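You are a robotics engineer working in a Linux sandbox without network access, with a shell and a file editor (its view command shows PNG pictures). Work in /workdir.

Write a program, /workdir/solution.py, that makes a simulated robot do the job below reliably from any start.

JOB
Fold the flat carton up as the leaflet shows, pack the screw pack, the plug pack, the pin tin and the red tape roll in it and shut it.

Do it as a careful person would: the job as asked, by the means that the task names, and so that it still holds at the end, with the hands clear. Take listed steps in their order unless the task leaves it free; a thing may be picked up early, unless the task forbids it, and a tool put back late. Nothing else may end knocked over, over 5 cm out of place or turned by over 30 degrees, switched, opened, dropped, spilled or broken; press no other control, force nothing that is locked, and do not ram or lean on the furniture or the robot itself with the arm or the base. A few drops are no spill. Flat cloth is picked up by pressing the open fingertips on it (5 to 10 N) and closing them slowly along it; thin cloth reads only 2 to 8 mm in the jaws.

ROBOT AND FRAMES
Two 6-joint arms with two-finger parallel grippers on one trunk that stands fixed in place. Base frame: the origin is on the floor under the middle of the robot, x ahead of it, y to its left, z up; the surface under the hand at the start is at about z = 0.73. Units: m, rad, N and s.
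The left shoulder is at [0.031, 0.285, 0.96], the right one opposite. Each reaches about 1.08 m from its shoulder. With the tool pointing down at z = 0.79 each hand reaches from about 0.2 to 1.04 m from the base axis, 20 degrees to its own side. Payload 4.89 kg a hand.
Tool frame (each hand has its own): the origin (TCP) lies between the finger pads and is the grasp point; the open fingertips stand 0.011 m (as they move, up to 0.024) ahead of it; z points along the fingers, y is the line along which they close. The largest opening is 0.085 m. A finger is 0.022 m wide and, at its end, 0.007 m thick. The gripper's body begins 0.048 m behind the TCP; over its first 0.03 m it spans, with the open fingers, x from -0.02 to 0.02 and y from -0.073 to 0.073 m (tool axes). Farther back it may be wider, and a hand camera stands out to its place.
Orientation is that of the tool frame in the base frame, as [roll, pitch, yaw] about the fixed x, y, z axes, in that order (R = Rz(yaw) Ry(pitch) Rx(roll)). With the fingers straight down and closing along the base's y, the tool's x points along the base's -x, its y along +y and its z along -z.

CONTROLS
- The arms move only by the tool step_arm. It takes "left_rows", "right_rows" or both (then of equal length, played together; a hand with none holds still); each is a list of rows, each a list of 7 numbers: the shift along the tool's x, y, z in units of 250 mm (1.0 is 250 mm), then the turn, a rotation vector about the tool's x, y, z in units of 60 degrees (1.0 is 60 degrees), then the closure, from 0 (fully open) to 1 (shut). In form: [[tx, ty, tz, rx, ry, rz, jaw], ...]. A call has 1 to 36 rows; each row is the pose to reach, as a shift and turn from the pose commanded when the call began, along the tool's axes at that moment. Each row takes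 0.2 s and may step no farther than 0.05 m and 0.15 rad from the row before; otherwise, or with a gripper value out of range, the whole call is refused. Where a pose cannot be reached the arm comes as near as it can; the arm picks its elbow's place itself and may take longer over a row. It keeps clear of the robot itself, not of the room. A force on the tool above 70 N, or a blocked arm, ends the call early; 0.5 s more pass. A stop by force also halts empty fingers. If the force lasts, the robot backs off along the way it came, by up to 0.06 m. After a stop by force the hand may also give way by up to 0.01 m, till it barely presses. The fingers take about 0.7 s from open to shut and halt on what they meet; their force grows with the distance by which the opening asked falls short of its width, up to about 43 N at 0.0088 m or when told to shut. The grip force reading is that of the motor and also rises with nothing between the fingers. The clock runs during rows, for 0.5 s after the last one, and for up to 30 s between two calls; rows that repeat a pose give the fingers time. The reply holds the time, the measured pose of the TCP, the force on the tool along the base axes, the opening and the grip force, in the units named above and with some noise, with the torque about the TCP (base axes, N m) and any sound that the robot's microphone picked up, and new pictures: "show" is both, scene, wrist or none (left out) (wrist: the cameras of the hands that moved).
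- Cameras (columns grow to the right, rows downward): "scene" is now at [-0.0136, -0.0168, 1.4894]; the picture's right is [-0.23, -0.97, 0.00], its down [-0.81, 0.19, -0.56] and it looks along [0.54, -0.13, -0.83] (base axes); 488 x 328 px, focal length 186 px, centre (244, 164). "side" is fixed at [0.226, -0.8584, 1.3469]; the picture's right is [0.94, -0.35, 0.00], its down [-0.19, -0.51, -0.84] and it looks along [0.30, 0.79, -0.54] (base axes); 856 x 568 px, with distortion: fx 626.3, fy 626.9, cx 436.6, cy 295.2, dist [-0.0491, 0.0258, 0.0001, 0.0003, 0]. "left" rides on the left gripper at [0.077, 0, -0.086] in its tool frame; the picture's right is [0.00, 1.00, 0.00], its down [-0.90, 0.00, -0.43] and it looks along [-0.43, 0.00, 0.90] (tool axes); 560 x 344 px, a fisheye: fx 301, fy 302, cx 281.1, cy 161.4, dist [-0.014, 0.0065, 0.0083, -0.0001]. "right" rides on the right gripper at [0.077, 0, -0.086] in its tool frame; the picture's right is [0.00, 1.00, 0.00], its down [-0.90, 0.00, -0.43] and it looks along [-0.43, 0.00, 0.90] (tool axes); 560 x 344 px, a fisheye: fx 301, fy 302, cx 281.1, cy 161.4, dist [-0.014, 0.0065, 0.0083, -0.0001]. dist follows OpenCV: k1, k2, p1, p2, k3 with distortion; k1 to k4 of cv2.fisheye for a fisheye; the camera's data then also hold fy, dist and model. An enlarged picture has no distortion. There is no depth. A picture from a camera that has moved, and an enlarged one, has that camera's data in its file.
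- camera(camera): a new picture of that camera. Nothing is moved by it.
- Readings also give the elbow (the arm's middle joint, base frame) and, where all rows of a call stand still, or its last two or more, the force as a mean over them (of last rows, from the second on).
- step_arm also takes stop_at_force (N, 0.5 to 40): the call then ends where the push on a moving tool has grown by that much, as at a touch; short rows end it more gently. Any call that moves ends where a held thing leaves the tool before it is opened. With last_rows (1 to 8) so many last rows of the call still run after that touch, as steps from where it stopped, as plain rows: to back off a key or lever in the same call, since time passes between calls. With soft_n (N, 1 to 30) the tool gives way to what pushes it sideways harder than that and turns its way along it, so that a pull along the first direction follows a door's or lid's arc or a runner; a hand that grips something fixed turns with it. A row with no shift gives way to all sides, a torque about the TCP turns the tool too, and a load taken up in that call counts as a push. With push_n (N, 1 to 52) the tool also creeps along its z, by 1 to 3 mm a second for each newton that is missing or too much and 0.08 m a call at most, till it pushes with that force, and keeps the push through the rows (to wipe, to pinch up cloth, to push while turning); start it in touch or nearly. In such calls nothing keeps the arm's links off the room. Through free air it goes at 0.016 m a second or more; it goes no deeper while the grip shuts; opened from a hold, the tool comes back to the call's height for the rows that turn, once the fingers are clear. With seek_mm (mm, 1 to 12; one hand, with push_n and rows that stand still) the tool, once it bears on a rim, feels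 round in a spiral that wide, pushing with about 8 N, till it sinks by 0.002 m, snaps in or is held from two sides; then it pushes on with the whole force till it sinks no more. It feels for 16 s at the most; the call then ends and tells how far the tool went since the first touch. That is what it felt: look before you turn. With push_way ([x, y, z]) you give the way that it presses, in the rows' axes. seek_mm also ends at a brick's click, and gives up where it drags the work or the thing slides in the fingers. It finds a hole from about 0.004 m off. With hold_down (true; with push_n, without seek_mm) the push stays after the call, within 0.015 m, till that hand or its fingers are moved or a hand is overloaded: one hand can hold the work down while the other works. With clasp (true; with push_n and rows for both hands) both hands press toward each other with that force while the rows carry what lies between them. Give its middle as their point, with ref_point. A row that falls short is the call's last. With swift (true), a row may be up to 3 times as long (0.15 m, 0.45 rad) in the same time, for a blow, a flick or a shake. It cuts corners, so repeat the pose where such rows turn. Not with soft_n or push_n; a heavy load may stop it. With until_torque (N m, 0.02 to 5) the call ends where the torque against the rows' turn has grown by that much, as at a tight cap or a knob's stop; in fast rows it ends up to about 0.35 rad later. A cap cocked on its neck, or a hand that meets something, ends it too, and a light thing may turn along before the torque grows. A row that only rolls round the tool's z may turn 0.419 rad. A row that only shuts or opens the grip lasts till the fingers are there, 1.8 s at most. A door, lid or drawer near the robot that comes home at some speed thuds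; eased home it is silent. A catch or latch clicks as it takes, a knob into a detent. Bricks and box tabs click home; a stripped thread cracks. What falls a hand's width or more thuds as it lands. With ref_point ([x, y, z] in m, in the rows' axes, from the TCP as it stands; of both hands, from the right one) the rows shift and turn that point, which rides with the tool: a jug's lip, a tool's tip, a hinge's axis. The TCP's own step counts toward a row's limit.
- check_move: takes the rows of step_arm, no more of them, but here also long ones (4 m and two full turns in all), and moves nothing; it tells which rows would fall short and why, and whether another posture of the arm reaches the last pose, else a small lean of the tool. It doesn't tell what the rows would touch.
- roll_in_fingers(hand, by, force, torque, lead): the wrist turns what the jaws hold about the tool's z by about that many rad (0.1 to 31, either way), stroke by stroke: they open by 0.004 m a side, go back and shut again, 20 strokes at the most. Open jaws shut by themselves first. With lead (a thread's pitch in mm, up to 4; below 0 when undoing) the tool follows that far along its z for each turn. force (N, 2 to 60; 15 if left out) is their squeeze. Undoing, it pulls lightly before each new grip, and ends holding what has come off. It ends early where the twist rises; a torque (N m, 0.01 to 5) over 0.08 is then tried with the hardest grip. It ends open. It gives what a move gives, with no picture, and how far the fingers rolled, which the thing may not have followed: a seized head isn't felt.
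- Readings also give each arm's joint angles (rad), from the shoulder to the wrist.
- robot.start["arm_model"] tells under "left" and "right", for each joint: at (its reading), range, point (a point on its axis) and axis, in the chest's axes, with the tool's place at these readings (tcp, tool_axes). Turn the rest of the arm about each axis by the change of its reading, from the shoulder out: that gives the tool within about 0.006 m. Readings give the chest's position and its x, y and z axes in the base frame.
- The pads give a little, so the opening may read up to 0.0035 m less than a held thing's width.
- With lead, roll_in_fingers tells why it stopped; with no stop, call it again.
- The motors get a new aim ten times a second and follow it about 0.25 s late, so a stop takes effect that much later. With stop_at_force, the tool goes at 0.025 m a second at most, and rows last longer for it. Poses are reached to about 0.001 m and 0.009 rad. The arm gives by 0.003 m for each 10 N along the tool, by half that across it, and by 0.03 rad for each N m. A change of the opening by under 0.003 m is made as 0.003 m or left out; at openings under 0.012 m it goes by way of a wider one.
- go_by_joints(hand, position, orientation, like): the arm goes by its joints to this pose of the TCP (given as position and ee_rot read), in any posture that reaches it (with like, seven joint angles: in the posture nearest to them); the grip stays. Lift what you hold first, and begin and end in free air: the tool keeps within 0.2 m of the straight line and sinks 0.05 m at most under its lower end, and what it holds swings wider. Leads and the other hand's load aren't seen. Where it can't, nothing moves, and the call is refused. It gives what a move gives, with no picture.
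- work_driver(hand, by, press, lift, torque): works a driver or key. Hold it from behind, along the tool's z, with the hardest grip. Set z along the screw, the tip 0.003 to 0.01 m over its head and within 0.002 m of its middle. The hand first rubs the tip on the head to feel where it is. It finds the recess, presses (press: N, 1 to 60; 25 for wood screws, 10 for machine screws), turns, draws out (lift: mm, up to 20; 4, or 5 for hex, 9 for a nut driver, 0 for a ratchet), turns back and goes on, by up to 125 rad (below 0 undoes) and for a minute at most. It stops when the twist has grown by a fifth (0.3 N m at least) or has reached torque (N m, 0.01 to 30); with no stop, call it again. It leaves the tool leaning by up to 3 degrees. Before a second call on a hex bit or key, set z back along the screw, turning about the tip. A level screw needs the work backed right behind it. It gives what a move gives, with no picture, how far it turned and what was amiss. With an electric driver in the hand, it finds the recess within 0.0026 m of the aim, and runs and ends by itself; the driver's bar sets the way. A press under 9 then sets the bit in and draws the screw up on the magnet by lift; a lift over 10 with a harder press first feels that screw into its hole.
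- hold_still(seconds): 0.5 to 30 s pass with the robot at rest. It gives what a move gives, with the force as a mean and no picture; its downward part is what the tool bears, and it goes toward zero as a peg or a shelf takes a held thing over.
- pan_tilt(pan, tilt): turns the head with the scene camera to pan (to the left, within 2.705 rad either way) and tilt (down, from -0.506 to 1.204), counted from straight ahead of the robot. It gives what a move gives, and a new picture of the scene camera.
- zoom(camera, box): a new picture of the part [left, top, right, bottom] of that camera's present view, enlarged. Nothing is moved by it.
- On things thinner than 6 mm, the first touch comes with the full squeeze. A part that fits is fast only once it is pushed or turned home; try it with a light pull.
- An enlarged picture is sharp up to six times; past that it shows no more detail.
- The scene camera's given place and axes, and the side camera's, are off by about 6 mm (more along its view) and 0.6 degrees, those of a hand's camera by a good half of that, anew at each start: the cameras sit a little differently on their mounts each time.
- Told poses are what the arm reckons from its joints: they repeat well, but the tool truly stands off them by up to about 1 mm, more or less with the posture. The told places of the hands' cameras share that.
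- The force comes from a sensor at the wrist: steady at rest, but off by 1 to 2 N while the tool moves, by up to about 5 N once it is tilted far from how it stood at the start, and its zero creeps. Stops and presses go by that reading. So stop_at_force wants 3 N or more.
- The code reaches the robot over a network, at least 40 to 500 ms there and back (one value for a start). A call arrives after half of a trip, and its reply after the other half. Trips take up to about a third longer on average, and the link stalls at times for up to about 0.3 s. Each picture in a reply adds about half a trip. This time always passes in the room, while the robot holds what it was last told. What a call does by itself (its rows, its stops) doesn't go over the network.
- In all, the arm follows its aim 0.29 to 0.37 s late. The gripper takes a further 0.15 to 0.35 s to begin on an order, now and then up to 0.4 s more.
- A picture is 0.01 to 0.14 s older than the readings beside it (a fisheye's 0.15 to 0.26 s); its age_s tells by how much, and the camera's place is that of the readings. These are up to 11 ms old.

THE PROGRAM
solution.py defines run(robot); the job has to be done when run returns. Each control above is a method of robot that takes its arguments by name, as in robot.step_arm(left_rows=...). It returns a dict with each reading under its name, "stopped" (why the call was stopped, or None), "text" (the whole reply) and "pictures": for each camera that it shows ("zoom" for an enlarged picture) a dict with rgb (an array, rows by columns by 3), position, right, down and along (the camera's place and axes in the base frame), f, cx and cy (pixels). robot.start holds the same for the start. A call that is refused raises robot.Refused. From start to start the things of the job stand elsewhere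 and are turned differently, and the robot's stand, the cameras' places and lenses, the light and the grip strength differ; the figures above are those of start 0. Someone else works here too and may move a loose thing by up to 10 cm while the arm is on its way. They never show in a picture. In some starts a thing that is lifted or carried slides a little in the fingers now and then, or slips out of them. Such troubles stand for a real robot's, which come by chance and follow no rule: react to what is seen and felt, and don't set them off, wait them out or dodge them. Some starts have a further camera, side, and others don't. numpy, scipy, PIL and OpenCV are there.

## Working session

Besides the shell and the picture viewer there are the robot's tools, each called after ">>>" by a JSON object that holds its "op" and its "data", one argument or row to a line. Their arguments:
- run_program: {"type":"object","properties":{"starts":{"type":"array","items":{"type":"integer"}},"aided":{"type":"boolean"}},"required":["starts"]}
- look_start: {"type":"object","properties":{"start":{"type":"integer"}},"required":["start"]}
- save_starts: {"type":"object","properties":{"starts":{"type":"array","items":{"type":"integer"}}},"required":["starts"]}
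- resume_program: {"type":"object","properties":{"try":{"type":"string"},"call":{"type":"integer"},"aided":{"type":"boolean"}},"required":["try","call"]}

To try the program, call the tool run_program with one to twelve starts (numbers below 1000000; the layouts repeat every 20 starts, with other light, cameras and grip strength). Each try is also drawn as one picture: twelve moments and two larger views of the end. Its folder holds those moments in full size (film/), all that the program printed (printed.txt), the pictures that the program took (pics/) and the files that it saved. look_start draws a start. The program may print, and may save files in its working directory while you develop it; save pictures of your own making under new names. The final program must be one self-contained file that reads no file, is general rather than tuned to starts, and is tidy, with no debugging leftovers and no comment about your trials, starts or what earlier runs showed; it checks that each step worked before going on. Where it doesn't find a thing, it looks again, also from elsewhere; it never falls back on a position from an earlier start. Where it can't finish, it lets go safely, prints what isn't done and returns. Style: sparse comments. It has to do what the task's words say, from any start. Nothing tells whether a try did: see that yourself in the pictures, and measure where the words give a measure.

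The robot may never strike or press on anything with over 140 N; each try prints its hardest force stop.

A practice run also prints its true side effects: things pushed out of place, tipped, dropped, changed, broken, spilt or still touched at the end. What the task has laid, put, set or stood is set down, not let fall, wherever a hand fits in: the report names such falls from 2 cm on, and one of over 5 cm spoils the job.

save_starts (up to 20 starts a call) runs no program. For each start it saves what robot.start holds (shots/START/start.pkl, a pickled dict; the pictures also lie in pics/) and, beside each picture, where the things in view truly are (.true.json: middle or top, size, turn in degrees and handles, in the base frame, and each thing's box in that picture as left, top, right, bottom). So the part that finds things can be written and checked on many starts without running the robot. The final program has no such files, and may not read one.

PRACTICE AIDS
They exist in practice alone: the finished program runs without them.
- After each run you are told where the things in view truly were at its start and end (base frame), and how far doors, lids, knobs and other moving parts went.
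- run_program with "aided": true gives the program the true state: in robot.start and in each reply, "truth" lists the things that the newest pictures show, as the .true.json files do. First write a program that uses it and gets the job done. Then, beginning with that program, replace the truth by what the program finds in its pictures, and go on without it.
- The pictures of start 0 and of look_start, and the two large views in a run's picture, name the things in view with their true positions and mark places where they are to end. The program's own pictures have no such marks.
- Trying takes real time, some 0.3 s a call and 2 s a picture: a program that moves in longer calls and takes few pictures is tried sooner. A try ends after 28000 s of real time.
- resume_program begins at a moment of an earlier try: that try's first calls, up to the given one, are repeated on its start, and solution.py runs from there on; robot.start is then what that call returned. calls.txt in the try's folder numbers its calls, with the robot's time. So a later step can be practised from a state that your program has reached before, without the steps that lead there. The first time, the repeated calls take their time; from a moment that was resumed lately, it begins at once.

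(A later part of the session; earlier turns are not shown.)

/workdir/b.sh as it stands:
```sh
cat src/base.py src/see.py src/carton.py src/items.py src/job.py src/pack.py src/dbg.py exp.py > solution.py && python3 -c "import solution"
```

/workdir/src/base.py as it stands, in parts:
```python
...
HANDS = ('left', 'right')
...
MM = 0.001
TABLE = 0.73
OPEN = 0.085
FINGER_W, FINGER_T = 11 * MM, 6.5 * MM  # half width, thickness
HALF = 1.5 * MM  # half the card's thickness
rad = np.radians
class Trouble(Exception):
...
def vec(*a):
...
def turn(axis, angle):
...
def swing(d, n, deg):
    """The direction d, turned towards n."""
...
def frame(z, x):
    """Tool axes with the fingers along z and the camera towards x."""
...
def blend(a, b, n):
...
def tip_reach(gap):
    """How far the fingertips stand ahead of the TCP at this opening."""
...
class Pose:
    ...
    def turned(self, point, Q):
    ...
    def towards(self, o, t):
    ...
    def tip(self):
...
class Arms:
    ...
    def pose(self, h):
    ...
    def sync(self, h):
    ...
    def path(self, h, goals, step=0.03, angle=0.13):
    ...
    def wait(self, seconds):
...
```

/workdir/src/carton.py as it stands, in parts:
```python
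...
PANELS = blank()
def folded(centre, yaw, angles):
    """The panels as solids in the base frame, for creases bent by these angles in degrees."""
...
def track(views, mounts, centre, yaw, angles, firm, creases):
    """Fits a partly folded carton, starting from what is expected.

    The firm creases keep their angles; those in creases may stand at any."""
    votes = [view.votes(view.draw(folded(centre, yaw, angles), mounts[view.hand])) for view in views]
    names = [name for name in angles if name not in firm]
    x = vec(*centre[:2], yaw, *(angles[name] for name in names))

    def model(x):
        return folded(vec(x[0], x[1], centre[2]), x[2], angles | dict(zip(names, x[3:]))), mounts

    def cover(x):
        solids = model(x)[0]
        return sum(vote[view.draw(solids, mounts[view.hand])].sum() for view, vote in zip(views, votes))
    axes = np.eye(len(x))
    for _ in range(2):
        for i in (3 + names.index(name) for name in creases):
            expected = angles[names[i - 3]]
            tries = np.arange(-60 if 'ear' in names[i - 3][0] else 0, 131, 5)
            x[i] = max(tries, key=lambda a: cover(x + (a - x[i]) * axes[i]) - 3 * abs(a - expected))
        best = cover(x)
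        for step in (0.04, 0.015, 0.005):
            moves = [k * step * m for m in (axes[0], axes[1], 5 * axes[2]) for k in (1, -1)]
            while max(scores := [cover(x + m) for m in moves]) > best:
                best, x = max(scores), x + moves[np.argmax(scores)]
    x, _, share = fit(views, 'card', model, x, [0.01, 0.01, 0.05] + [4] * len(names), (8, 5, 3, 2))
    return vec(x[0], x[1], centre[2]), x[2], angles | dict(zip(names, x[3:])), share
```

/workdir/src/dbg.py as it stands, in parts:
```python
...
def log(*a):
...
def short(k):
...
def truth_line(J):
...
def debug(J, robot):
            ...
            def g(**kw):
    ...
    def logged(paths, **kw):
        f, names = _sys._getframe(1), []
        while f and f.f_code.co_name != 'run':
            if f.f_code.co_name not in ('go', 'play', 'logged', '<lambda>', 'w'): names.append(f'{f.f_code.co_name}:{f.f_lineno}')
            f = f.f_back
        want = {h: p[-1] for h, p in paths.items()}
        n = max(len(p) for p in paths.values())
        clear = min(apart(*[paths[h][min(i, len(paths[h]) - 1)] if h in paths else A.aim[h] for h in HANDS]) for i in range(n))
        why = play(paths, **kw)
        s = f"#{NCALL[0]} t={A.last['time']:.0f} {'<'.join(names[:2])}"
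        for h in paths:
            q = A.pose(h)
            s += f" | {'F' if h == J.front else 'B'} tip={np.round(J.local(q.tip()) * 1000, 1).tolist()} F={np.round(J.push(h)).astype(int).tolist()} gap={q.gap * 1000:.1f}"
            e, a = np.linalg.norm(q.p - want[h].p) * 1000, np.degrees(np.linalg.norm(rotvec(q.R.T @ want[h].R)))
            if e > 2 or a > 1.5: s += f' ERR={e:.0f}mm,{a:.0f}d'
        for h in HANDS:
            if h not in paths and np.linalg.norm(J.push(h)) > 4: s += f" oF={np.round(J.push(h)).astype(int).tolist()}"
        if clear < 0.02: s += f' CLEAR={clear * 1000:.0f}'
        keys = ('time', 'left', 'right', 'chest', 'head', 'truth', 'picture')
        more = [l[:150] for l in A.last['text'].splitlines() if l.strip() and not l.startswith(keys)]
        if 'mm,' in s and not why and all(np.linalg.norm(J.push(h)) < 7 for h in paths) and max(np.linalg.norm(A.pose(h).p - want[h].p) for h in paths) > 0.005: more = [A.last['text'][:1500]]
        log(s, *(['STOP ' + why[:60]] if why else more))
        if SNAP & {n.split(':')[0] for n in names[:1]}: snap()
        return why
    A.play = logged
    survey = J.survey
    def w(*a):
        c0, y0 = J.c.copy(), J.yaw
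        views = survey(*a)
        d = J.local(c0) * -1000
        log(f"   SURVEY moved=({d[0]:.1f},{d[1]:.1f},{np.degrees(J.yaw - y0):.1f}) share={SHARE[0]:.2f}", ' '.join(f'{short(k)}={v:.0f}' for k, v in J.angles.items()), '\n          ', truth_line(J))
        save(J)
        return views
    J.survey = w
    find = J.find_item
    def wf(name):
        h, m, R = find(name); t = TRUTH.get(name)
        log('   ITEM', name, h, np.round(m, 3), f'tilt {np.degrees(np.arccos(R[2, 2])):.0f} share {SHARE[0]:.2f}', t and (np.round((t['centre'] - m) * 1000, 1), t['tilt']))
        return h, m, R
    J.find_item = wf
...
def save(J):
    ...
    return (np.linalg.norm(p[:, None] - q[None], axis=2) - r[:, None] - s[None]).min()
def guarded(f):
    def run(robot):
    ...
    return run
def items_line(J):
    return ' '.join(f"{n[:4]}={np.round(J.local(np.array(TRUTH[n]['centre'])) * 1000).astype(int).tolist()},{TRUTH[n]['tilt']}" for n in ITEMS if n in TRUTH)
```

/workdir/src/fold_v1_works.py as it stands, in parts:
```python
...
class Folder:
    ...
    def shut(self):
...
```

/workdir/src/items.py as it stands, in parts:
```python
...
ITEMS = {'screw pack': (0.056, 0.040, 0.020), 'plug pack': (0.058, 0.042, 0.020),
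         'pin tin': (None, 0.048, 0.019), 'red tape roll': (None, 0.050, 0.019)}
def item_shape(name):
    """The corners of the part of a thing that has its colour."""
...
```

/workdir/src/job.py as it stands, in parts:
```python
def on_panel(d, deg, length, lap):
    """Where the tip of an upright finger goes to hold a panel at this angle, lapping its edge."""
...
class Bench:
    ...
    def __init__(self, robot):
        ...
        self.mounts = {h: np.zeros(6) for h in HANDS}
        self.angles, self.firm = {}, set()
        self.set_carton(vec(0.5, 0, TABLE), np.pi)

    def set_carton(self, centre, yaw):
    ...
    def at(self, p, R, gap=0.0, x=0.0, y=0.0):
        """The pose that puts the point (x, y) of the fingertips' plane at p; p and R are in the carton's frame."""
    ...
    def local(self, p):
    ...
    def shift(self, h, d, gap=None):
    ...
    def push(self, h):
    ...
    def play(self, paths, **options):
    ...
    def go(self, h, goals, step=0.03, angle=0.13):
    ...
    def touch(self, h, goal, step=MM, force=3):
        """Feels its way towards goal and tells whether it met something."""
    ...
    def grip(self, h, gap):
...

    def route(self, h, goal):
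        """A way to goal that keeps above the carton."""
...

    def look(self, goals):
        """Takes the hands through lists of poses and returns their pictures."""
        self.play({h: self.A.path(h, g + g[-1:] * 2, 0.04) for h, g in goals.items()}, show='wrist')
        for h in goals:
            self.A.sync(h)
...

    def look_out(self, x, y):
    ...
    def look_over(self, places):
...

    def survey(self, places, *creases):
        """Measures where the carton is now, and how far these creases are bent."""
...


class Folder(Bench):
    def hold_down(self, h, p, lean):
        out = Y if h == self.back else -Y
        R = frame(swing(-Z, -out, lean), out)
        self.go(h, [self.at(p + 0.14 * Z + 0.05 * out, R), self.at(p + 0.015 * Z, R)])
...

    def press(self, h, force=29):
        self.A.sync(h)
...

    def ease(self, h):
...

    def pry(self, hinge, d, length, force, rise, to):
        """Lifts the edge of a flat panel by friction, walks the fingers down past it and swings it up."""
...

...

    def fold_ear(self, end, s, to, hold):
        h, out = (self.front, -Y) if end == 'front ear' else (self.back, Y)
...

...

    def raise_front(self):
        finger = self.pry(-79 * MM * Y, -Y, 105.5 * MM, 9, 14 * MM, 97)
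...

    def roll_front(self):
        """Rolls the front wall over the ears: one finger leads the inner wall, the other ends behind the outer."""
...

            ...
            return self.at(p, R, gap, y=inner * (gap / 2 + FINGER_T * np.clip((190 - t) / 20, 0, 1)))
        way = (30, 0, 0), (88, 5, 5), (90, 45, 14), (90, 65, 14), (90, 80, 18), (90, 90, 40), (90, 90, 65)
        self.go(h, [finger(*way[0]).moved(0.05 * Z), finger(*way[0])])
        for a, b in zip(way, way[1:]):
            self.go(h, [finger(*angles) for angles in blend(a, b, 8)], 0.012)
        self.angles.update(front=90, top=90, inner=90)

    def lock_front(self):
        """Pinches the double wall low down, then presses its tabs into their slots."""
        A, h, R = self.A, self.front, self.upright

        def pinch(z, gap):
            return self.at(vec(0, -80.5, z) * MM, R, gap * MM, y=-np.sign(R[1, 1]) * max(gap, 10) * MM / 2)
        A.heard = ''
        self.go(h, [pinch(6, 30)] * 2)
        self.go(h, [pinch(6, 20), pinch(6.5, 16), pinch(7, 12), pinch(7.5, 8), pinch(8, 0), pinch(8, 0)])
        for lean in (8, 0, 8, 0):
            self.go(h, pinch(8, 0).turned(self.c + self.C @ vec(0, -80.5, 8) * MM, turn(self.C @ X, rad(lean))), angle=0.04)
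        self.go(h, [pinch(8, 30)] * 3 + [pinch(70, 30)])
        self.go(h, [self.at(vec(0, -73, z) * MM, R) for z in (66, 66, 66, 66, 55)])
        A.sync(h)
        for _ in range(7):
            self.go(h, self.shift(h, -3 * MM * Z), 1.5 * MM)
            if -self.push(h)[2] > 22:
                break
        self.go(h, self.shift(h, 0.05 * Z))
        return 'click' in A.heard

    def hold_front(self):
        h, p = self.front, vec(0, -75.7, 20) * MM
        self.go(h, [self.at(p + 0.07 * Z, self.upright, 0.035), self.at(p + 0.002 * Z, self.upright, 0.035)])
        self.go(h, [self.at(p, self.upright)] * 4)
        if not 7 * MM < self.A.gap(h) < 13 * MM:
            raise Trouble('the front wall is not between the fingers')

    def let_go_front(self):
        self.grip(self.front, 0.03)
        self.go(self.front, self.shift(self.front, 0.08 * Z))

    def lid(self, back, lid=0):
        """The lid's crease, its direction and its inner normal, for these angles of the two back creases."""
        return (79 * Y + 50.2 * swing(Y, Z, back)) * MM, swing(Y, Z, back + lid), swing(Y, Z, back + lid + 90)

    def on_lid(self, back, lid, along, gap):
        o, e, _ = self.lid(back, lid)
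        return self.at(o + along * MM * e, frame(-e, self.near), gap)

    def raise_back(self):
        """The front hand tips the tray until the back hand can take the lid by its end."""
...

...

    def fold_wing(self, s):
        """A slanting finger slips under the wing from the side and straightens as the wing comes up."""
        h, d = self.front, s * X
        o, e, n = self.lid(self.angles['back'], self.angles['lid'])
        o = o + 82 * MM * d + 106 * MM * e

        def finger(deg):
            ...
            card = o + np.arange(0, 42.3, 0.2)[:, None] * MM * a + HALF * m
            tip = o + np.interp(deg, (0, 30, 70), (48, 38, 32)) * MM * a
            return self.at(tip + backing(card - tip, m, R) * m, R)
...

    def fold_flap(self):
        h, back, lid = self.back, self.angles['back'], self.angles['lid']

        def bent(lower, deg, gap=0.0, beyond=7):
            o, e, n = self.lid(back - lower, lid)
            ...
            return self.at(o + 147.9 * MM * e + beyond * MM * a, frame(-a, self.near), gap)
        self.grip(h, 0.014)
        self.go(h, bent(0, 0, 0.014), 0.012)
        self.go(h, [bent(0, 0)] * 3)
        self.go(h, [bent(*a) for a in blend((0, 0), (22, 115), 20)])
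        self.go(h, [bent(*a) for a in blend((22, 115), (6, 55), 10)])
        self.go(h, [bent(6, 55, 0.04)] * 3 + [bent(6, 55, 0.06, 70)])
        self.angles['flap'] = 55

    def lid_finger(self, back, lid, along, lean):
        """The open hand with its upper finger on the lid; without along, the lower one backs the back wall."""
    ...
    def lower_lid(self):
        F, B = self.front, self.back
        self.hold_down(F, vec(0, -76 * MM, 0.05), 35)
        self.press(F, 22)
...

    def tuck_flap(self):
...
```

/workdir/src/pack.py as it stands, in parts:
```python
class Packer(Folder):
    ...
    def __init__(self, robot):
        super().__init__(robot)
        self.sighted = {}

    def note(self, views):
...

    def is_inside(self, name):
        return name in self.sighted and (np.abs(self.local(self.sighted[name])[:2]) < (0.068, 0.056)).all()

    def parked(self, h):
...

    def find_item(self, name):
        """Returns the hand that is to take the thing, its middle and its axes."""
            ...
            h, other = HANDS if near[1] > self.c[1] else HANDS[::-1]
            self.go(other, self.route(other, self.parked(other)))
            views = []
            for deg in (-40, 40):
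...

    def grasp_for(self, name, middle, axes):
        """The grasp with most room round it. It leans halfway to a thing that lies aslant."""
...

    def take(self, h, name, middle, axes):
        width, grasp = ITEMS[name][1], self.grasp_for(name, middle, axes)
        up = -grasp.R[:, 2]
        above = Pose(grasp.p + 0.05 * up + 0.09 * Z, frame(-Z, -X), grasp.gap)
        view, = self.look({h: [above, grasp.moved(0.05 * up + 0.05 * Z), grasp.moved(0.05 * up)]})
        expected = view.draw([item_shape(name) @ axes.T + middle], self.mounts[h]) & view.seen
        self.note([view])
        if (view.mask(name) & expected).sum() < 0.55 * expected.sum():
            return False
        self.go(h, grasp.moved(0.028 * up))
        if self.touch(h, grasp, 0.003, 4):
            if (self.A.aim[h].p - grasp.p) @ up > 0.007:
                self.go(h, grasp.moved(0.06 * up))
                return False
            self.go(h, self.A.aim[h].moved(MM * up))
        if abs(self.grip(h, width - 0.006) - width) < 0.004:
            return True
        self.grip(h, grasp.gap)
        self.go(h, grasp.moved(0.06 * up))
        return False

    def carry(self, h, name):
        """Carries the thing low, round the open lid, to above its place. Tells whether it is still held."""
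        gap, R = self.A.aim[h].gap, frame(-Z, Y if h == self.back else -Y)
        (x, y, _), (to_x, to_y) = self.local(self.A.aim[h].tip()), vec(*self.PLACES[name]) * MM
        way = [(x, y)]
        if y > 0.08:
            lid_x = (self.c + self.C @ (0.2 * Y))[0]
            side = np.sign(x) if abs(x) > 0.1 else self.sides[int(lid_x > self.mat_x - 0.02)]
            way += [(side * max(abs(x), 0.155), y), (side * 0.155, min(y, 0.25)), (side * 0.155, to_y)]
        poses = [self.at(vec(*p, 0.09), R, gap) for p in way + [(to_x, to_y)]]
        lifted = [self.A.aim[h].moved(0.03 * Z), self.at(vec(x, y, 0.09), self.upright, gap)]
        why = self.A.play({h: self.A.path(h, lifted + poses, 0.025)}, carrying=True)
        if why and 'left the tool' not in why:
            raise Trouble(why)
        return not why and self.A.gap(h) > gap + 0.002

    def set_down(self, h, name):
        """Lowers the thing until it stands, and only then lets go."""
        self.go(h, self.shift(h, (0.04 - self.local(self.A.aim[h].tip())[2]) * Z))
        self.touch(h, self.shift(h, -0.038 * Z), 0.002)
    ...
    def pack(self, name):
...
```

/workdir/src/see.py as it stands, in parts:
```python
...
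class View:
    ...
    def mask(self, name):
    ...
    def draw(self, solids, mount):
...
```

```bash
cd /workdir && cp src/job.py src/job_042.py && cp src/pack.py src/pack_042.py && python3 - <<'E'
s=open('src/job.py').read()
def rep(a,b):
    global s
    assert s.count(a)==1,(s.count(a),a)
    s=s.replace(a,b)
def between(a,b,new):
    global s
    i=s.index(a); j=s.index(b,i); s=s[:i]+new+s[j:]
rep("(48, 38, 32)","(45, 37, 32)")
between("    def route(self, h, goal):","    def look(self, goals):",'''    def is_at(self, h, p, within):
        return np.linalg.norm(self.local(self.A.pose(h).tip()) - p) < within

    def route(self, h, goal):
        """A way to goal that keeps above the carton."""
        top = max(s[:, 2].max() for s in folded(self.c, self.yaw, self.angles)) + 0.06
        now = self.A.aim[h]
        return [q.moved(max(top - q.p[2], 0) * Z) for q in (now, goal)] + [goal]

    def withdraw(self, hands=HANDS):
        """Puts down or lets go of what the hands hold and draws them back."""
        A = self.A
        for h in hands:
            A.sync(h)
            if A.gap(h) > A.aim[h].gap + 0.0015:
                if A.gap(h) > 0.03:
                    self.touch(h, A.aim[h].moved((TABLE - A.aim[h].tip()[2]) * Z), 0.004)
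                A.play({h: [A.aim[h].moved(gap=min(A.gap(h) + 0.016, OPEN))] * 4})
            if A.aim[h].tip()[2] < TABLE + 0.16:
                back = A.aim[h].moved(-0.07 * A.aim[h].R[:, 2])
                A.play({h: A.path(h, [back, back.moved(0.05 * Z)], 0.02)})

''')
between("    def survey(self, places, *creases):","class Folder(Bench):",'''    def measure(self, views, creases=()):
        """Returns the share of the carton's outline that these pictures bear out, and how far it has moved."""
        centre, yaw, angles, share = track(views, self.mounts, self.c, self.yaw, self.angles, self.firm, creases)
        moved = np.linalg.norm(centre - self.c)
        if share > 0.45 or (share > 0.25 and moved > 0.03):
            self.set_carton(centre, yaw)
            self.angles = angles
        return share, moved

    def survey(self, places, *creases):
        """Measures where the carton is now, and how far these creases are bent."""
        for further, need in ((0, 0.65), (0, 0.6), (0.05, 0.6), (0, 0.55), (0.05, 0.5), (0.1, 0.45)):
            if need == 0.55:
                self.withdraw()
                creases = [name for name in self.angles if name not in self.firm]
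                self.measure(self.look_out(self.c[0] + 0.03, 0.17))
            views = self.look_over({h: y + further * (1 if h == self.back else -1) for h, y in places.items()})
            share, moved = self.measure(views, creases)
            if share > need and moved < 0.03:
                return views
        raise Trouble('the carton is not seen as it should be')


''')
between("    def hold_down(self, h, p, lean):","    def press(self, h, force=29):",'''    def rest_on(self, h, p, lean):
        """Brings the shut fingers to rest on this point of the carton, ready to press it down."""
        out = Y if h == self.back else -Y
        R = frame(swing(-Z, -out, lean), out)
        self.go(h, [self.at(p + 0.14 * Z + 0.05 * out, R), self.at(p + 0.015 * Z, R)])
        if not self.touch(h, self.at(p - 0.003 * Z, R), 0.002, 4):
            raise Trouble('the carton is not under the hand')

    def pin(self, y):
        for _ in range(4):
            if self.is_at(self.back, y * Y, 0.012):
                return
            self.withdraw([self.back])
            self.rest_on(self.back, y * Y + 0.001 * Z, 32)
            self.survey({self.front: -0.11})
        raise Trouble('the carton could not be held down')

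''')
between("    def pry(self, hinge, d, length, force, rise, to):","    def fold_ear(self, end, s, to, hold):",'''    def catch_edge(self, edge, d, R, gap, x, force):
        """Stands the fingers beside the edge of a flat panel and presses them against it."""
        h = self.front

        def beside(out, up):
            return self.at(edge + (out * d + up * Z) * MM, R, gap, x)
        # Coming from the card's side nudges away anything that lies close to the edge.
        self.go(h, [beside(-18, 100), beside(-18, 8), beside(10, 8), beside(4, 5)], 0.02)
        low = self.shift(h, 0.3 * MM * Z) if self.touch(h, beside(4, -5)) else beside(4, -1.5)
        self.press(self.back)
        self.go(h, [low] * 2)
        zero = self.push(h)
        self.go(h, self.shift(h, -5.5 * MM * d), 0.5 * MM)
        for _ in range(6):
            now = -(self.push(h) - zero) @ d
            if now > 0.85 * force:
                break
            self.go(h, self.shift(h, -min((force - now) / 3500, 1.5 * MM) * d), 0.5 * MM)

    def walk_down(self, d, x):
        """Rocks the hand so that each finger in turn holds the lifted edge while the other steps down past it."""
        h, out = self.front, self.C @ d
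        side = np.sign(np.cross(Z, out) @ self.A.aim[h].R[:, 1])
        for corner, axis, deg in ((1, Z, 4), (1, out, 12), (1, Z, -4), (-1, Z, -4), (-1, out, -12), (-1, Z, 4)):
            a = self.A.aim[h]
            pivot = a.p + a.R @ vec(x, corner * (a.gap / 2 + FINGER_T), tip_reach(a.gap))
            self.go(h, a.turned(pivot, turn(axis, side * rad(deg))), angle=0.05)

    def pry(self, name, hinge, d, length, force, rise, to):
        """Lifts a panel's edge by friction and swings the panel up. Returns the fingers' pose by its angle."""
        h, gap = self.front, 20 * MM
        R = frame(-Z, d) if d[1] else self.upright
        x = -FINGER_W * np.sign(R[:, 0] @ d)

        def finger(deg):
            return self.at(hinge + on_panel(d, deg, length, 7 * MM), R, gap, x)
        t, squeeze = self.angles.get(name, 0), np.zeros(3)
        if t > 40:
            t -= 20
            self.press(self.back)
            self.go(h, [finger(t).moved(0.09 * Z), finger(t)])
        else:
            t = np.degrees(np.arcsin(rise / length))
            self.catch_edge(hinge + length * d, d, R, gap, x, force)
            self.go(h, [self.shift(h, length * (swing(d, Z, k * t) - d) - k * MM * d) for k in (0.1, 0.3, 0.6, 1)])
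            self.walk_down(d, x)
            squeeze = (self.A.aim[h].p - finger(t).p) @ self.C

        def pressing(deg):
            fade = np.clip((75 - deg) / 35, 0, 1)
            return finger(deg).moved(fade * self.C @ (squeeze @ d * swing(d, Z, deg - t) + squeeze[2] * Z))
        self.go(h, [pressing(deg) for deg in np.arange(t + 4, to + 4, 4).clip(0, to)], 0.008)
        return finger

    def raise_side(self, s):
        """Card springs back, so it is bent well past upright and held there."""
        self.pin(0.025)
        finger = self.pry(('side', s), 86.5 * MM * s * X - 0.012 * Y, s * X, 50 * MM, 11, 10 * MM, 165)
        self.A.wait(6)
        self.go(self.front, [finger(t) for t in range(160, 69, -10)] + [finger(70).moved(0.06 * Z)], 0.015)
        self.ease(self.back)
        self.angles.update({('side', s): 92, ('front ear', s): -40, ('back ear', s): -40})

''')
between("    def raise_front(self):","    def roll_front(self):",'''    def fold_front_ear(self, s):
        self.pin(0.025)
        self.press(self.back, 20)
        self.fold_ear('front ear', s, 155, 0)
        self.ease(self.back)

    def fold_back_ear(self, s):
        self.hold_front()
        self.fold_ear('back ear', s, 160, 5)

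    def raise_front(self):
        self.pin(0.06)
        finger = self.pry('front', -79 * MM * Y, -Y, 105.5 * MM, 9, 14 * MM, 97)
        self.go(self.front, [finger(t) for t in (80, 65, 50, 38)])
        self.go(self.front, self.shift(self.front, 0.06 * Z - 0.02 * Y))
        self.angles.update(front=40, top=0, inner=0)

''')
rep('''        way = (30, 0, 0), (88, 5, 5), (90, 45, 14), (90, 65, 14), (90, 80, 18), (90, 90, 40), (90, 90, 65)
''','''        way = (30, 0, 0), (88, 5, 5), (90, 45, 14), (90, 65, 14), (90, 80, 18), (90, 90, 40), (90, 90, 65)
        way = np.maximum(way, (0, self.angles['top'] - 8, self.angles['inner'] - 8))
''')
rep('''        for a, b in zip(way, way[1:]):
            self.go(h, [finger(*angles) for angles in blend(a, b, 8)], 0.012)
        self.angles.update(front=90, top=90, inner=90)
''','''        for a, b in zip(way, way[1:]):
            self.go(h, [finger(*angles) for angles in blend(a, b, 8)], 0.012)
''')
between("    def lock_front(self):","    def lid(self, back, lid=0):",'''    def lock_front(self):
        """Rolls the double wall in, pinches it low down and presses its tabs into their slots."""
        A, h, R = self.A, self.front, self.upright

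        def pinch(z, gap):
            return self.at(vec(0, -80.5, z) * MM, R, gap * MM, y=-np.sign(R[1, 1]) * max(gap, 10) * MM / 2)
        self.pin(0.06)
        self.press(self.back)
        A.heard = ''
        if self.angles['front'] < 78:
            self.roll_front()
        else:
            self.go(h, [pinch(90, 45), pinch(6, 45)])
        self.angles.update(front=90, top=90, inner=90)
        self.go(h, [pinch(6, 30)] * 2)
        self.go(h, [pinch(6, 20), pinch(6.5, 16), pinch(7, 12), pinch(7.5, 8), pinch(8, 0), pinch(8, 0)])
        foot = self.c + self.C @ vec(0, -80.5, 8) * MM
        for lean in (8, 0, 8, 0):
            self.go(h, pinch(8, 0).turned(foot, turn(self.C @ X, rad(lean))), angle=0.04)
        self.go(h, [pinch(8, 30)] * 3 + [pinch(70, 30)])
        self.go(h, [self.at(vec(0, -73, z) * MM, R) for z in (66, 66, 66, 66, 55)])
        A.sync(h)
        for _ in range(7):
            self.go(h, self.shift(h, -3 * MM * Z), 1.5 * MM)
            if -self.push(h)[2] > 22:
                break
        self.go(h, self.shift(h, 0.05 * Z))
        self.clicked |= 'click' in A.heard
        self.ease(self.back)

    def hold_front(self):
        h, p = self.front, vec(0, -75.7, 20) * MM
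        if not (self.is_at(h, p, 0.008) and self.A.aim[h].gap == 0):
            self.go(h, self.route(h, self.at(p + 0.04 * Z, self.upright, 0.035)))
            if self.touch(h, self.at(p + 0.002 * Z, self.upright, 0.035), 0.005, 4):
                raise Trouble('the front wall is not where it was')
            self.go(h, [self.at(p, self.upright)] * 4)
        if not 7 * MM < self.A.gap(h) < 13 * MM:
            raise Trouble('the front wall is not between the fingers')

    def let_go_front(self):
        self.grip(self.front, 0.03)
        self.go(self.front, self.shift(self.front, 0.08 * Z))

''')
between("    def raise_back(self):","    def fold_wing(self, s):",'''    def has_lid(self):
        return self.A.aim[self.back].gap == 0 and MM < self.A.gap(self.back) < 6 * MM

    def take_lid(self):
        """The back hand takes the lid by its end. While that lies flat, the front hand tips the tray to lift it."""
        A, F, B = self.A, self.front, self.back
        self.hold_front()
        slope = self.angles.get('back', 0), self.angles.get('lid', 0)
        if slope[0] > 15:
            self.go(B, self.route(B, self.on_lid(*slope, 240, 0.07)) + [self.on_lid(*slope, 165, 0.07)])
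        else:
            level, pivot = A.aim[F], vec(0, -80.5 * MM, -HALF)

            def tipped(deg):
                return level.turned(self.c + self.C @ pivot, turn(self.C @ X, rad(deg)))
            end, e = pivot + 0.400 * swing(Y, Z, 23.7), swing(Y, Z, 38)
            R = frame(-e, self.near)
            self.go(B, self.at(end + 0.06 * e + 0.02 * Z, R, 0.07))
            self.go(F, [tipped(t) for t in range(5, 26, 5)])
            self.go(B, self.at(end - 0.025 * e, R, 0.07), 0.015)
            shares = np.linspace(0.1, 1, 10)
            self.play({F: [tipped(25 * (1 - k)) for k in shares],
                       B: [A.aim[B].towards(self.on_lid(45, 0, 165, 0.03), k) for k in shares]})
        self.go(B, [self.on_lid(45, 0, 165, 0.03), self.on_lid(45, 0, 130, 0.024)], 0.01)
        self.go(B, [self.on_lid(45, 0, 130, 0)] * 3)
        if not self.has_lid():
            raise Trouble('the lid is not between the fingers')

    def raise_back(self):
        """Bends the back wall upright and lets it sink back to a slope, still held by the lid."""
        self.take_lid()
        self.go(self.back, [self.on_lid(*a, 130, 0) for a in blend((45, 0), (90, 0), 9)])
        self.A.wait(4)
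        self.go(self.back, [self.on_lid(*a, 130, 0) for a in blend((90, 0), HELD, 6)])
        self.angles.update(back=HELD[0], lid=HELD[1])
        self.let_go_front()

''')
rep('''        h, d = self.front, s * X
        o, e, n = self.lid(self.angles['back'], self.angles['lid'])
''','''        if not self.has_lid():
            self.raise_back()
            self.survey({self.front: 0})
        h, d = self.front, s * X
        o, e, n = self.lid(*HELD)
''')
rep('''        h, back, lid = self.back, self.angles['back'], self.angles['lid']

''','''        h, (back, lid) = self.back, HELD

''')
rep('''        self.grip(h, 0.014)
''','''        if not self.has_lid():
            self.raise_back()
        self.hold_front()
        self.grip(h, 0.014)
''')
rep('''        self.go(h, [bent(*a) for a in blend((22, 115), (6, 55), 10)])
        self.go(h, [bent(6, 55, 0.04)] * 3 + [bent(6, 55, 0.06, 70)])
        self.angles['flap'] = 55
''','''        self.go(h, [bent(*a) for a in blend((22, 115), (6, 55), 10)])
        self.angles.update(back=33, lid=0, flap=55 * self.has_lid())
        self.go(h, [bent(6, 55, 0.04)] * 3 + [bent(6, 55, 0.06, 70)])
        self.let_go_front()
''')
rep("        self.hold_down(F, vec(0, -76 * MM, 0.05), 35)","        self.rest_on(F, vec(0, -76 * MM, 0.051), 35)")
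rep('''class Folder(Bench):
''','''class Folder(Bench):
    clicked = False

''')
s="\n\nHELD = 38, 8  # angles of the back wall and the lid while the wings and the flap are folded\n"+s
open('src/job.py','w').write(s)
E
cat > src/main.py <<'E'


class Job(Packer):
    def attempt(self, act, worked, tries=4):
        """Repeats a step until it is seen to have worked."""
        for _ in range(tries):
            try:
                act()
            except Trouble as why:
                print('Trying again:', why)
                self.withdraw()
            if worked():
                return
        raise Trouble('it did not work in several tries')

    def bend(self, act, crease, least, places, *others):
        def worked():
            self.angles.setdefault(crease, 0)
            self.survey(places, crease, *others)
            return self.angles[crease] > least
        self.attempt(act, worked)

    def sides_up(self):
        for s in self.sides:
            self.bend(lambda: self.raise_side(s), ('side', s), 82, {self.front: -0.1}, ('front ear', s))

    def front_ears_in(self):
        for s in self.sides:
            self.bend(lambda: self.fold_front_ear(s), ('front ear', s), 62, {self.front: -0.12})

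    def front_up(self):
        self.bend(self.raise_front, 'front', 25, {self.front: -0.14})

    def front_locked(self):
        def worked():
            self.survey({self.front: -0.14}, 'front')
            if self.angles['front'] < 78:
                self.clicked = False
                self.angles.update(top=45, inner=35)
                self.survey({self.front: -0.14}, 'front', 'top', 'inner')
            return self.clicked
        self.attempt(self.lock_front, worked)
        tray = dict(front=89.5, top=92, inner=88) | {(k, s): 90.3 for k in ('side', 'front ear') for s in self.sides}
        self.angles.update(tray)
        self.firm = set(tray)
        self.withdraw([self.back])

    def back_ears_in(self):
        self.survey({self.front: -0.14, self.back: 0.2}, *(('back ear', s) for s in self.sides))
        for s in self.sides:
            self.bend(lambda: self.fold_back_ear(s), ('back ear', s), 70, {self.back: 0.2})

    def back_up(self):
        def worked():
            if self.has_lid():
                self.survey({self.front: 0})
            else:
                self.angles.setdefault('back', 0)
                self.survey({self.front: -0.1, self.back: 0.28}, 'back')
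            return self.has_lid()
        self.attempt(self.raise_back, worked)

    def wings_in(self):
        for s in self.sides:
            self.bend(lambda: self.fold_wing(s), ('wing', s), 78, {self.front: 0})

    def flap_in(self):
        def worked():
            self.note(self.survey({self.front: -0.1, self.back: 0.28}))
            return self.angles.get('flap', 0) > 35
        self.attempt(self.fold_flap, worked)

    def all_packed(self):
        for _ in range(3):
            for name in ITEMS:
                if not self.is_inside(name):
                    self.pack(name)
            self.sighted.clear()
            self.note(self.survey({self.front: -0.06, self.back: 0.28}))
            if all(self.is_inside(name) for name in ITEMS):
                return
        raise Trouble('not all things are seen in the box')

    def lid_shut(self):
        def act():
            self.lower_lid()
            self.tuck_flap()

        def worked():
            self.survey({self.front: -0.14, self.back: 0.14}, 'lid', 'back')
            return self.angles['back'] > 80 and self.angles['back'] + self.angles['lid'] > 174
        self.attempt(act, worked)


def run(robot):
    job = Job(robot)
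    steps = [(job.find_carton, 'find the carton'), (job.sides_up, 'raise the sides'),
             (job.front_ears_in, 'turn in the front ears'), (job.front_up, 'raise the front wall'),
             (job.front_locked, 'roll and lock the front wall'), (job.back_ears_in, 'turn in the back ears'),
             (job.back_up, 'raise the back wall'), (job.wings_in, "fold the lid's wings"),
             (job.flap_in, "fold the lid's flap"), (job.all_packed, 'pack the four things'), (job.lid_shut, 'shut the lid')]
    try:
        while steps:
            steps[0][0]()
            steps.pop(0)
        print('The carton is folded, packed and shut.')
    except (Trouble, robot.Refused) as why:
        print(f'Stopped: {why}. Not done:', ', '.join(what for _, what in steps))
    job.withdraw()
E
```

```text
(no output)
```

```bash
cd /workdir && python3 - <<'E'
def edit(path):
    global s
    s=open(path).read()
def rep(a,b):
    global s
    assert s.count(a)==1,(s.count(a),a)
    s=s.replace(a,b)
def between(a,b,new):
    global s
    i=s.index(a); j=s.index(b,i) if b else len(s); s=s[:i]+new+s[j:]
edit('src/job.py')
between("    def withdraw(self, hands=HANDS):","    def look(self, goals):",'''    def withdraw(self, hands=HANDS):
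        """Puts down or lets go of what the hands hold and draws them back."""
        A = self.A
        for h in hands:
            A.sync(h)
            holds = h == self.loaded or (A.aim[h].gap == 0 and A.gap(h) > MM)
            if h == self.loaded:
                self.touch(h, A.aim[h].moved((TABLE - A.aim[h].tip()[2]) * Z), 0.004)
                self.loaded = None
            if holds:
                A.play({h: [A.aim[h].moved(gap=min(A.gap(h) + 0.014, OPEN))] * 4})
            if holds or A.aim[h].tip()[2] < TABLE + 0.16:
                back = A.aim[h].moved(-0.08 * A.aim[h].R[:, 2])
                A.play({h: A.path(h, [back, back.moved(0.05 * Z)], 0.02)})

''')
rep('''        self.play({h: self.A.path(h, g + g[-1:] * 2, 0.04) for h, g in goals.items()}, show='wrist')
''','''        goals = {h: [q.moved(gap=self.A.aim[h].gap) for q in g] if h == self.loaded else g for h, g in goals.items()}
        self.play({h: self.A.path(h, g + g[-1:] * 2, 0.04) for h, g in goals.items()}, show='wrist')
''')
rep("self.angles, self.firm = {}, set()","self.angles, self.firm, self.loaded = {}, set(), None")
rep("creases = [name for name in self.angles if name not in self.firm]","creases = [name for name in PANELS if name in creases or (name in self.angles and name not in self.firm)]")
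open('src/job.py','w').write(s)

edit('src/carton.py')
rep('''    votes = [view.votes(''','''    angles = dict.fromkeys(creases, 0) | angles
    votes = [view.votes(''')
open('src/carton.py','w').write(s)

edit('src/main.py')
rep('''            self.angles.setdefault(crease, 0)
''','')
rep('''                self.angles.setdefault('back', 0)
''','')
between("    def all_packed(self):","    def lid_shut(self):",'''    def all_packed(self):
        for _ in range(4):
            for name in ITEMS:
                if not self.is_packed(name):
                    self.attempt(lambda: self.pack(name), lambda: self.look_inside(name), 6)
            self.survey({self.front: -0.1, self.back: 0.28})
            if all(self.is_packed(name) for name in ITEMS):
                return
        raise Trouble('not all things are seen in the box')

''')
rep('''        print('The carton is folded, packed and shut.')
    except (Trouble, robot.Refused) as why:''','''        print('The carton is folded, packed and shut.')
    except Exception as why:''')
rep('''    job.withdraw()
''','''    job.withdraw()
    job.park(*HANDS)
''')
open('src/main.py','w').write(s)

edit('src/pack.py')
rep("        self.sighted = {}\n","        self.sighted, self.packer = {}, self.front\n")
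between("    def is_inside(self, name):","    def find_item(self, name):",'''    def is_packed(self, name):
        return name in self.sighted and np.abs(self.local(self.sighted[name])[:2] / MM - self.PLACES[name]).max() < 14

    def look_inside(self, name):
        """Looks into the box and tells whether the thing lies in its place."""
        for y in (0, 0.04, -0.04):
            for other in [name] + [other for other in ITEMS if self.is_packed(other)]:
                self.sighted.pop(other, None)
            self.note(self.survey({self.packer: y}))
            if name in self.sighted:
                break
        return self.is_packed(name)

    def park(self, *hands):
        places = dict(zip(HANDS, (vec(0.45, self.c[1] + side * 0.36, TABLE + 0.28) for side in (1, -1))))
        self.A.play({h: self.A.path(h, self.route(h, Pose(places[h], frame(-Z, -X), OPEN)), 0.04) for h in hands})

''')
rep("            self.go(other, self.route(other, self.parked(other)))\n","            self.park(other)\n            self.packer = h\n")
between("    def take(self, h, name, middle, axes):",None,'''    def take(self, h, name, middle, axes):
        width, grasp = ITEMS[name][1], self.grasp_for(name, middle, axes)
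        up = -grasp.R[:, 2]
        above = Pose(grasp.p + 0.05 * up + 0.09 * Z, frame(-Z, -X), grasp.gap)
        view, = self.look({h: [above, grasp.moved(0.05 * up + 0.05 * Z), grasp.moved(0.05 * up)]})
        expected = view.draw([item_shape(name) @ axes.T + middle], self.mounts[h]) & view.seen
        self.note([view])
        if (view.mask(name) & expected).sum() < 0.55 * expected.sum():
            raise Trouble(f'the {name} has moved')
        self.go(h, grasp.moved(0.028 * up))
        if self.touch(h, grasp, 0.003, 4):
            if (self.A.aim[h].p - grasp.p) @ up > 0.007:
                raise Trouble(f'a finger met something at the {name}')
            self.go(h, self.A.aim[h].moved(MM * up))
        if abs(self.grip(h, width - 0.006) - width) > 0.004:
            self.grip(h, grasp.gap)
            raise Trouble(f'the {name} is not rightly between the fingers')
        self.loaded = h
        self.sighted.pop(name, None)

    def check_load(self, h, name):
        if self.A.gap(h) < ITEMS[name][1] - 0.0045:
            self.loaded = None
            raise Trouble(f'the {name} slipped')

    def over_place(self, h, name, z):
        return self.at(vec(*self.PLACES[name], z) * MM, frame(-Z, Y if h == self.back else -Y), self.A.aim[h].gap)

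    def carry(self, h, name):
        """Carries the thing low, round the open lid, to above its place."""
        end, z = self.over_place(h, name, 85), 0.085
        x, y, _ = self.local(self.A.aim[h].tip())
        way = [(x, y)]
        if y > 0.08:
            lid_x = (self.c + self.C @ (0.2 * Y))[0]
            side = np.sign(x) if abs(x) > 0.1 else self.sides[int(lid_x > self.mat_x - 0.02)]
            way += [(side * max(abs(x), 0.155), y), (side * 0.155, min(y, 0.25)), (side * 0.155, self.PLACES[name][1] * MM)]
        poses = [self.A.aim[h].moved(0.03 * Z), self.at(vec(x, y, z), self.upright, end.gap)]
        poses += [self.at(vec(*p, z), self.C.T @ end.R, end.gap) for p in way] + [end]
        why = self.A.play({h: self.A.path(h, poses, 0.025)}, carrying=True)
        self.check_load(h, name)
        if why:
            raise Trouble(why)

    def set_down(self, h, name):
        """Makes sure of where the box is, lowers the thing until it stands, and only then lets go."""
        share, moved = self.measure(self.look({h: [self.A.aim[h]]}))
        if share < 0.45 or moved > 0.01:
            self.survey({h: 0})
        self.check_load(h, name)
        self.go(h, [self.over_place(h, name, 85), self.over_place(h, name, 68)])
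        self.touch(h, self.over_place(h, name, 2), 0.004)
        if self.local(self.A.aim[h].tip())[2] > 0.045:
            self.go(h, self.over_place(h, name, 85))
            self.survey({h: 0})
            self.go(h, self.over_place(h, name, 85))
            self.touch(h, self.over_place(h, name, 2), 0.004)
        self.grip(h, ITEMS[name][1] + 0.01)
        self.loaded = None
        self.go(h, self.shift(h, 0.1 * Z))

    def pack(self, name):
        h, middle, axes = self.find_item(name)
        self.take(h, name, middle, axes)
        self.carry(h, name)
        self.set_down(h, name)
''')
open('src/pack.py','w').write(s)

edit('src/dbg.py')
between("def guarded(f):","def items_line(J):",'''_init = Job.__init__
def _new(self, robot):
    _init(self, robot); debug(self, robot); JOB.append(self)
JOB = []
Job.__init__ = _new
_print = print
def print(*a, **k):
    if 'file' not in k:
        import traceback
        log('PRINT', *a)
        if _sys.exc_info()[0] and 'Stopped' in a[0]: log(traceback.format_exc())
        a = (' '.join(map(str, a))[:110],)
    _print(*a, **k)
_run = run
def run(robot):
    _run(robot); J = JOB[0]
    log('END', truth_line(J), items_line(J))
''')
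rep("if f.f_code.co_name not in ('go', 'play', 'logged', '<lambda>', 'w')","if f.f_code.co_name not in ('go', 'play', 'logged', '<lambda>', 'w', 'wm')")
between("    survey = J.survey\n","    find = J.find_item",'''    measure = J.measure
    def wm(*a):
        c0, y0 = J.c.copy(), J.yaw
        out = measure(*a)
        d = J.local(c0) * -1000
        log(f"   SURVEY moved=({d[0]:.1f},{d[1]:.1f},{np.degrees(J.yaw - y0):.1f}) share={out[0]:.2f}", ' '.join(f'{short(k)}={v:.0f}' for k, v in J.angles.items() if k not in J.firm), '||', truth_line(J))
        save(J)
        return out
    J.measure = wm
''')
rep("""        if 'mm,' in s and not why and all(np.linalg.norm(J.push(h)) < 7 for h in paths) and max(np.linalg.norm(A.pose(h).p - want[h].p) for h in paths) > 0.005: more = [A.last['text'][:1500]]
""","""        more += [l[:200] for l in A.last['text'].splitlines() if 'out of reach' in l]
""")
open('src/dbg.py','w').write(s)
E
cat > b.sh <<'E'
#!/bin/bash
cd /workdir
if [ "$1" = final ]; then cat src/base.py src/see.py src/carton.py src/items.py src/job.py src/pack.py src/main.py > solution.py
else cat src/base.py src/see.py src/carton.py src/items.py src/job.py src/pack.py src/main.py src/dbg.py exp.py > solution.py; fi
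python3 -m py_compile solution.py && python3 -m pyflakes solution.py 2>/dev/null | head
E
cp exp.py src/exp_042.py; echo "" > exp.py; bash b.sh; sed -n '/def look_inside/,/def park/p' src/pack.py
```

```text
    def look_inside(self, name):
        """Looks into the box and tells whether the thing lies in its place."""
        for y in (0, 0.04, -0.04):
            for other in [name] + [other for other in ITEMS if self.is_packed(other)]:
                self.sighted.pop(other, None)
            self.note(self.survey({self.packer: y}))
            if name in self.sighted:
                break
        return self.is_packed(name)

    def park(self, *hands):
```

```bash
cd /workdir && cat > ed.py <<'E'
class Ed:
    def __init__(s,path): s.path=path; s.t=open(path).read()
    def rep(s,a,b):
        assert s.t.count(a)==1,(s.t.count(a),a); s.t=s.t.replace(a,b); return s
    def between(s,a,b,new):
        i=s.t.index(a); j=s.t.index(b,i) if b else len(s.t); s.t=s.t[:i]+new+s.t[j:]; return s
    def __enter__(s): return s
    def __exit__(s,*a):
        if a[0] is None: open(s.path,'w').write(s.t)
E
python3 - <<'E'
from ed import Ed
with Ed('src/pack.py') as e:
    e.between("        for y in (0, 0.04, -0.04):","        return self.is_packed(name)",'''        wanted = {name} | set(filter(self.is_packed, ITEMS))
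        self.sighted = {other: place for other, place in self.sighted.items() if other not in wanted}
        for y in (0, 0.04, -0.04):
            self.note(self.survey({self.packer: y}))
            if wanted <= set(self.sighted):
                break
''')
with Ed('src/job.py') as e:
    e.rep("self.is_at(self.back, y * Y, 0.012)","self.is_at(self.back, y * Y + 0.007 * Z, 0.009)")
    e.rep("self.at(p + 0.015 * Z, R)])\n        if not self.touch(h, self.at(p - 0.003 * Z, R), 0.002, 4):",
          "self.at(p + 0.06 * Z, R)])\n        if not (self.touch(h, self.at(p + 0.015 * Z, R), 0.005, 4) or self.touch(h, self.at(p - 0.003 * Z, R), 0.002, 4)):")
E
bash b.sh
```

```text
(no output)
```

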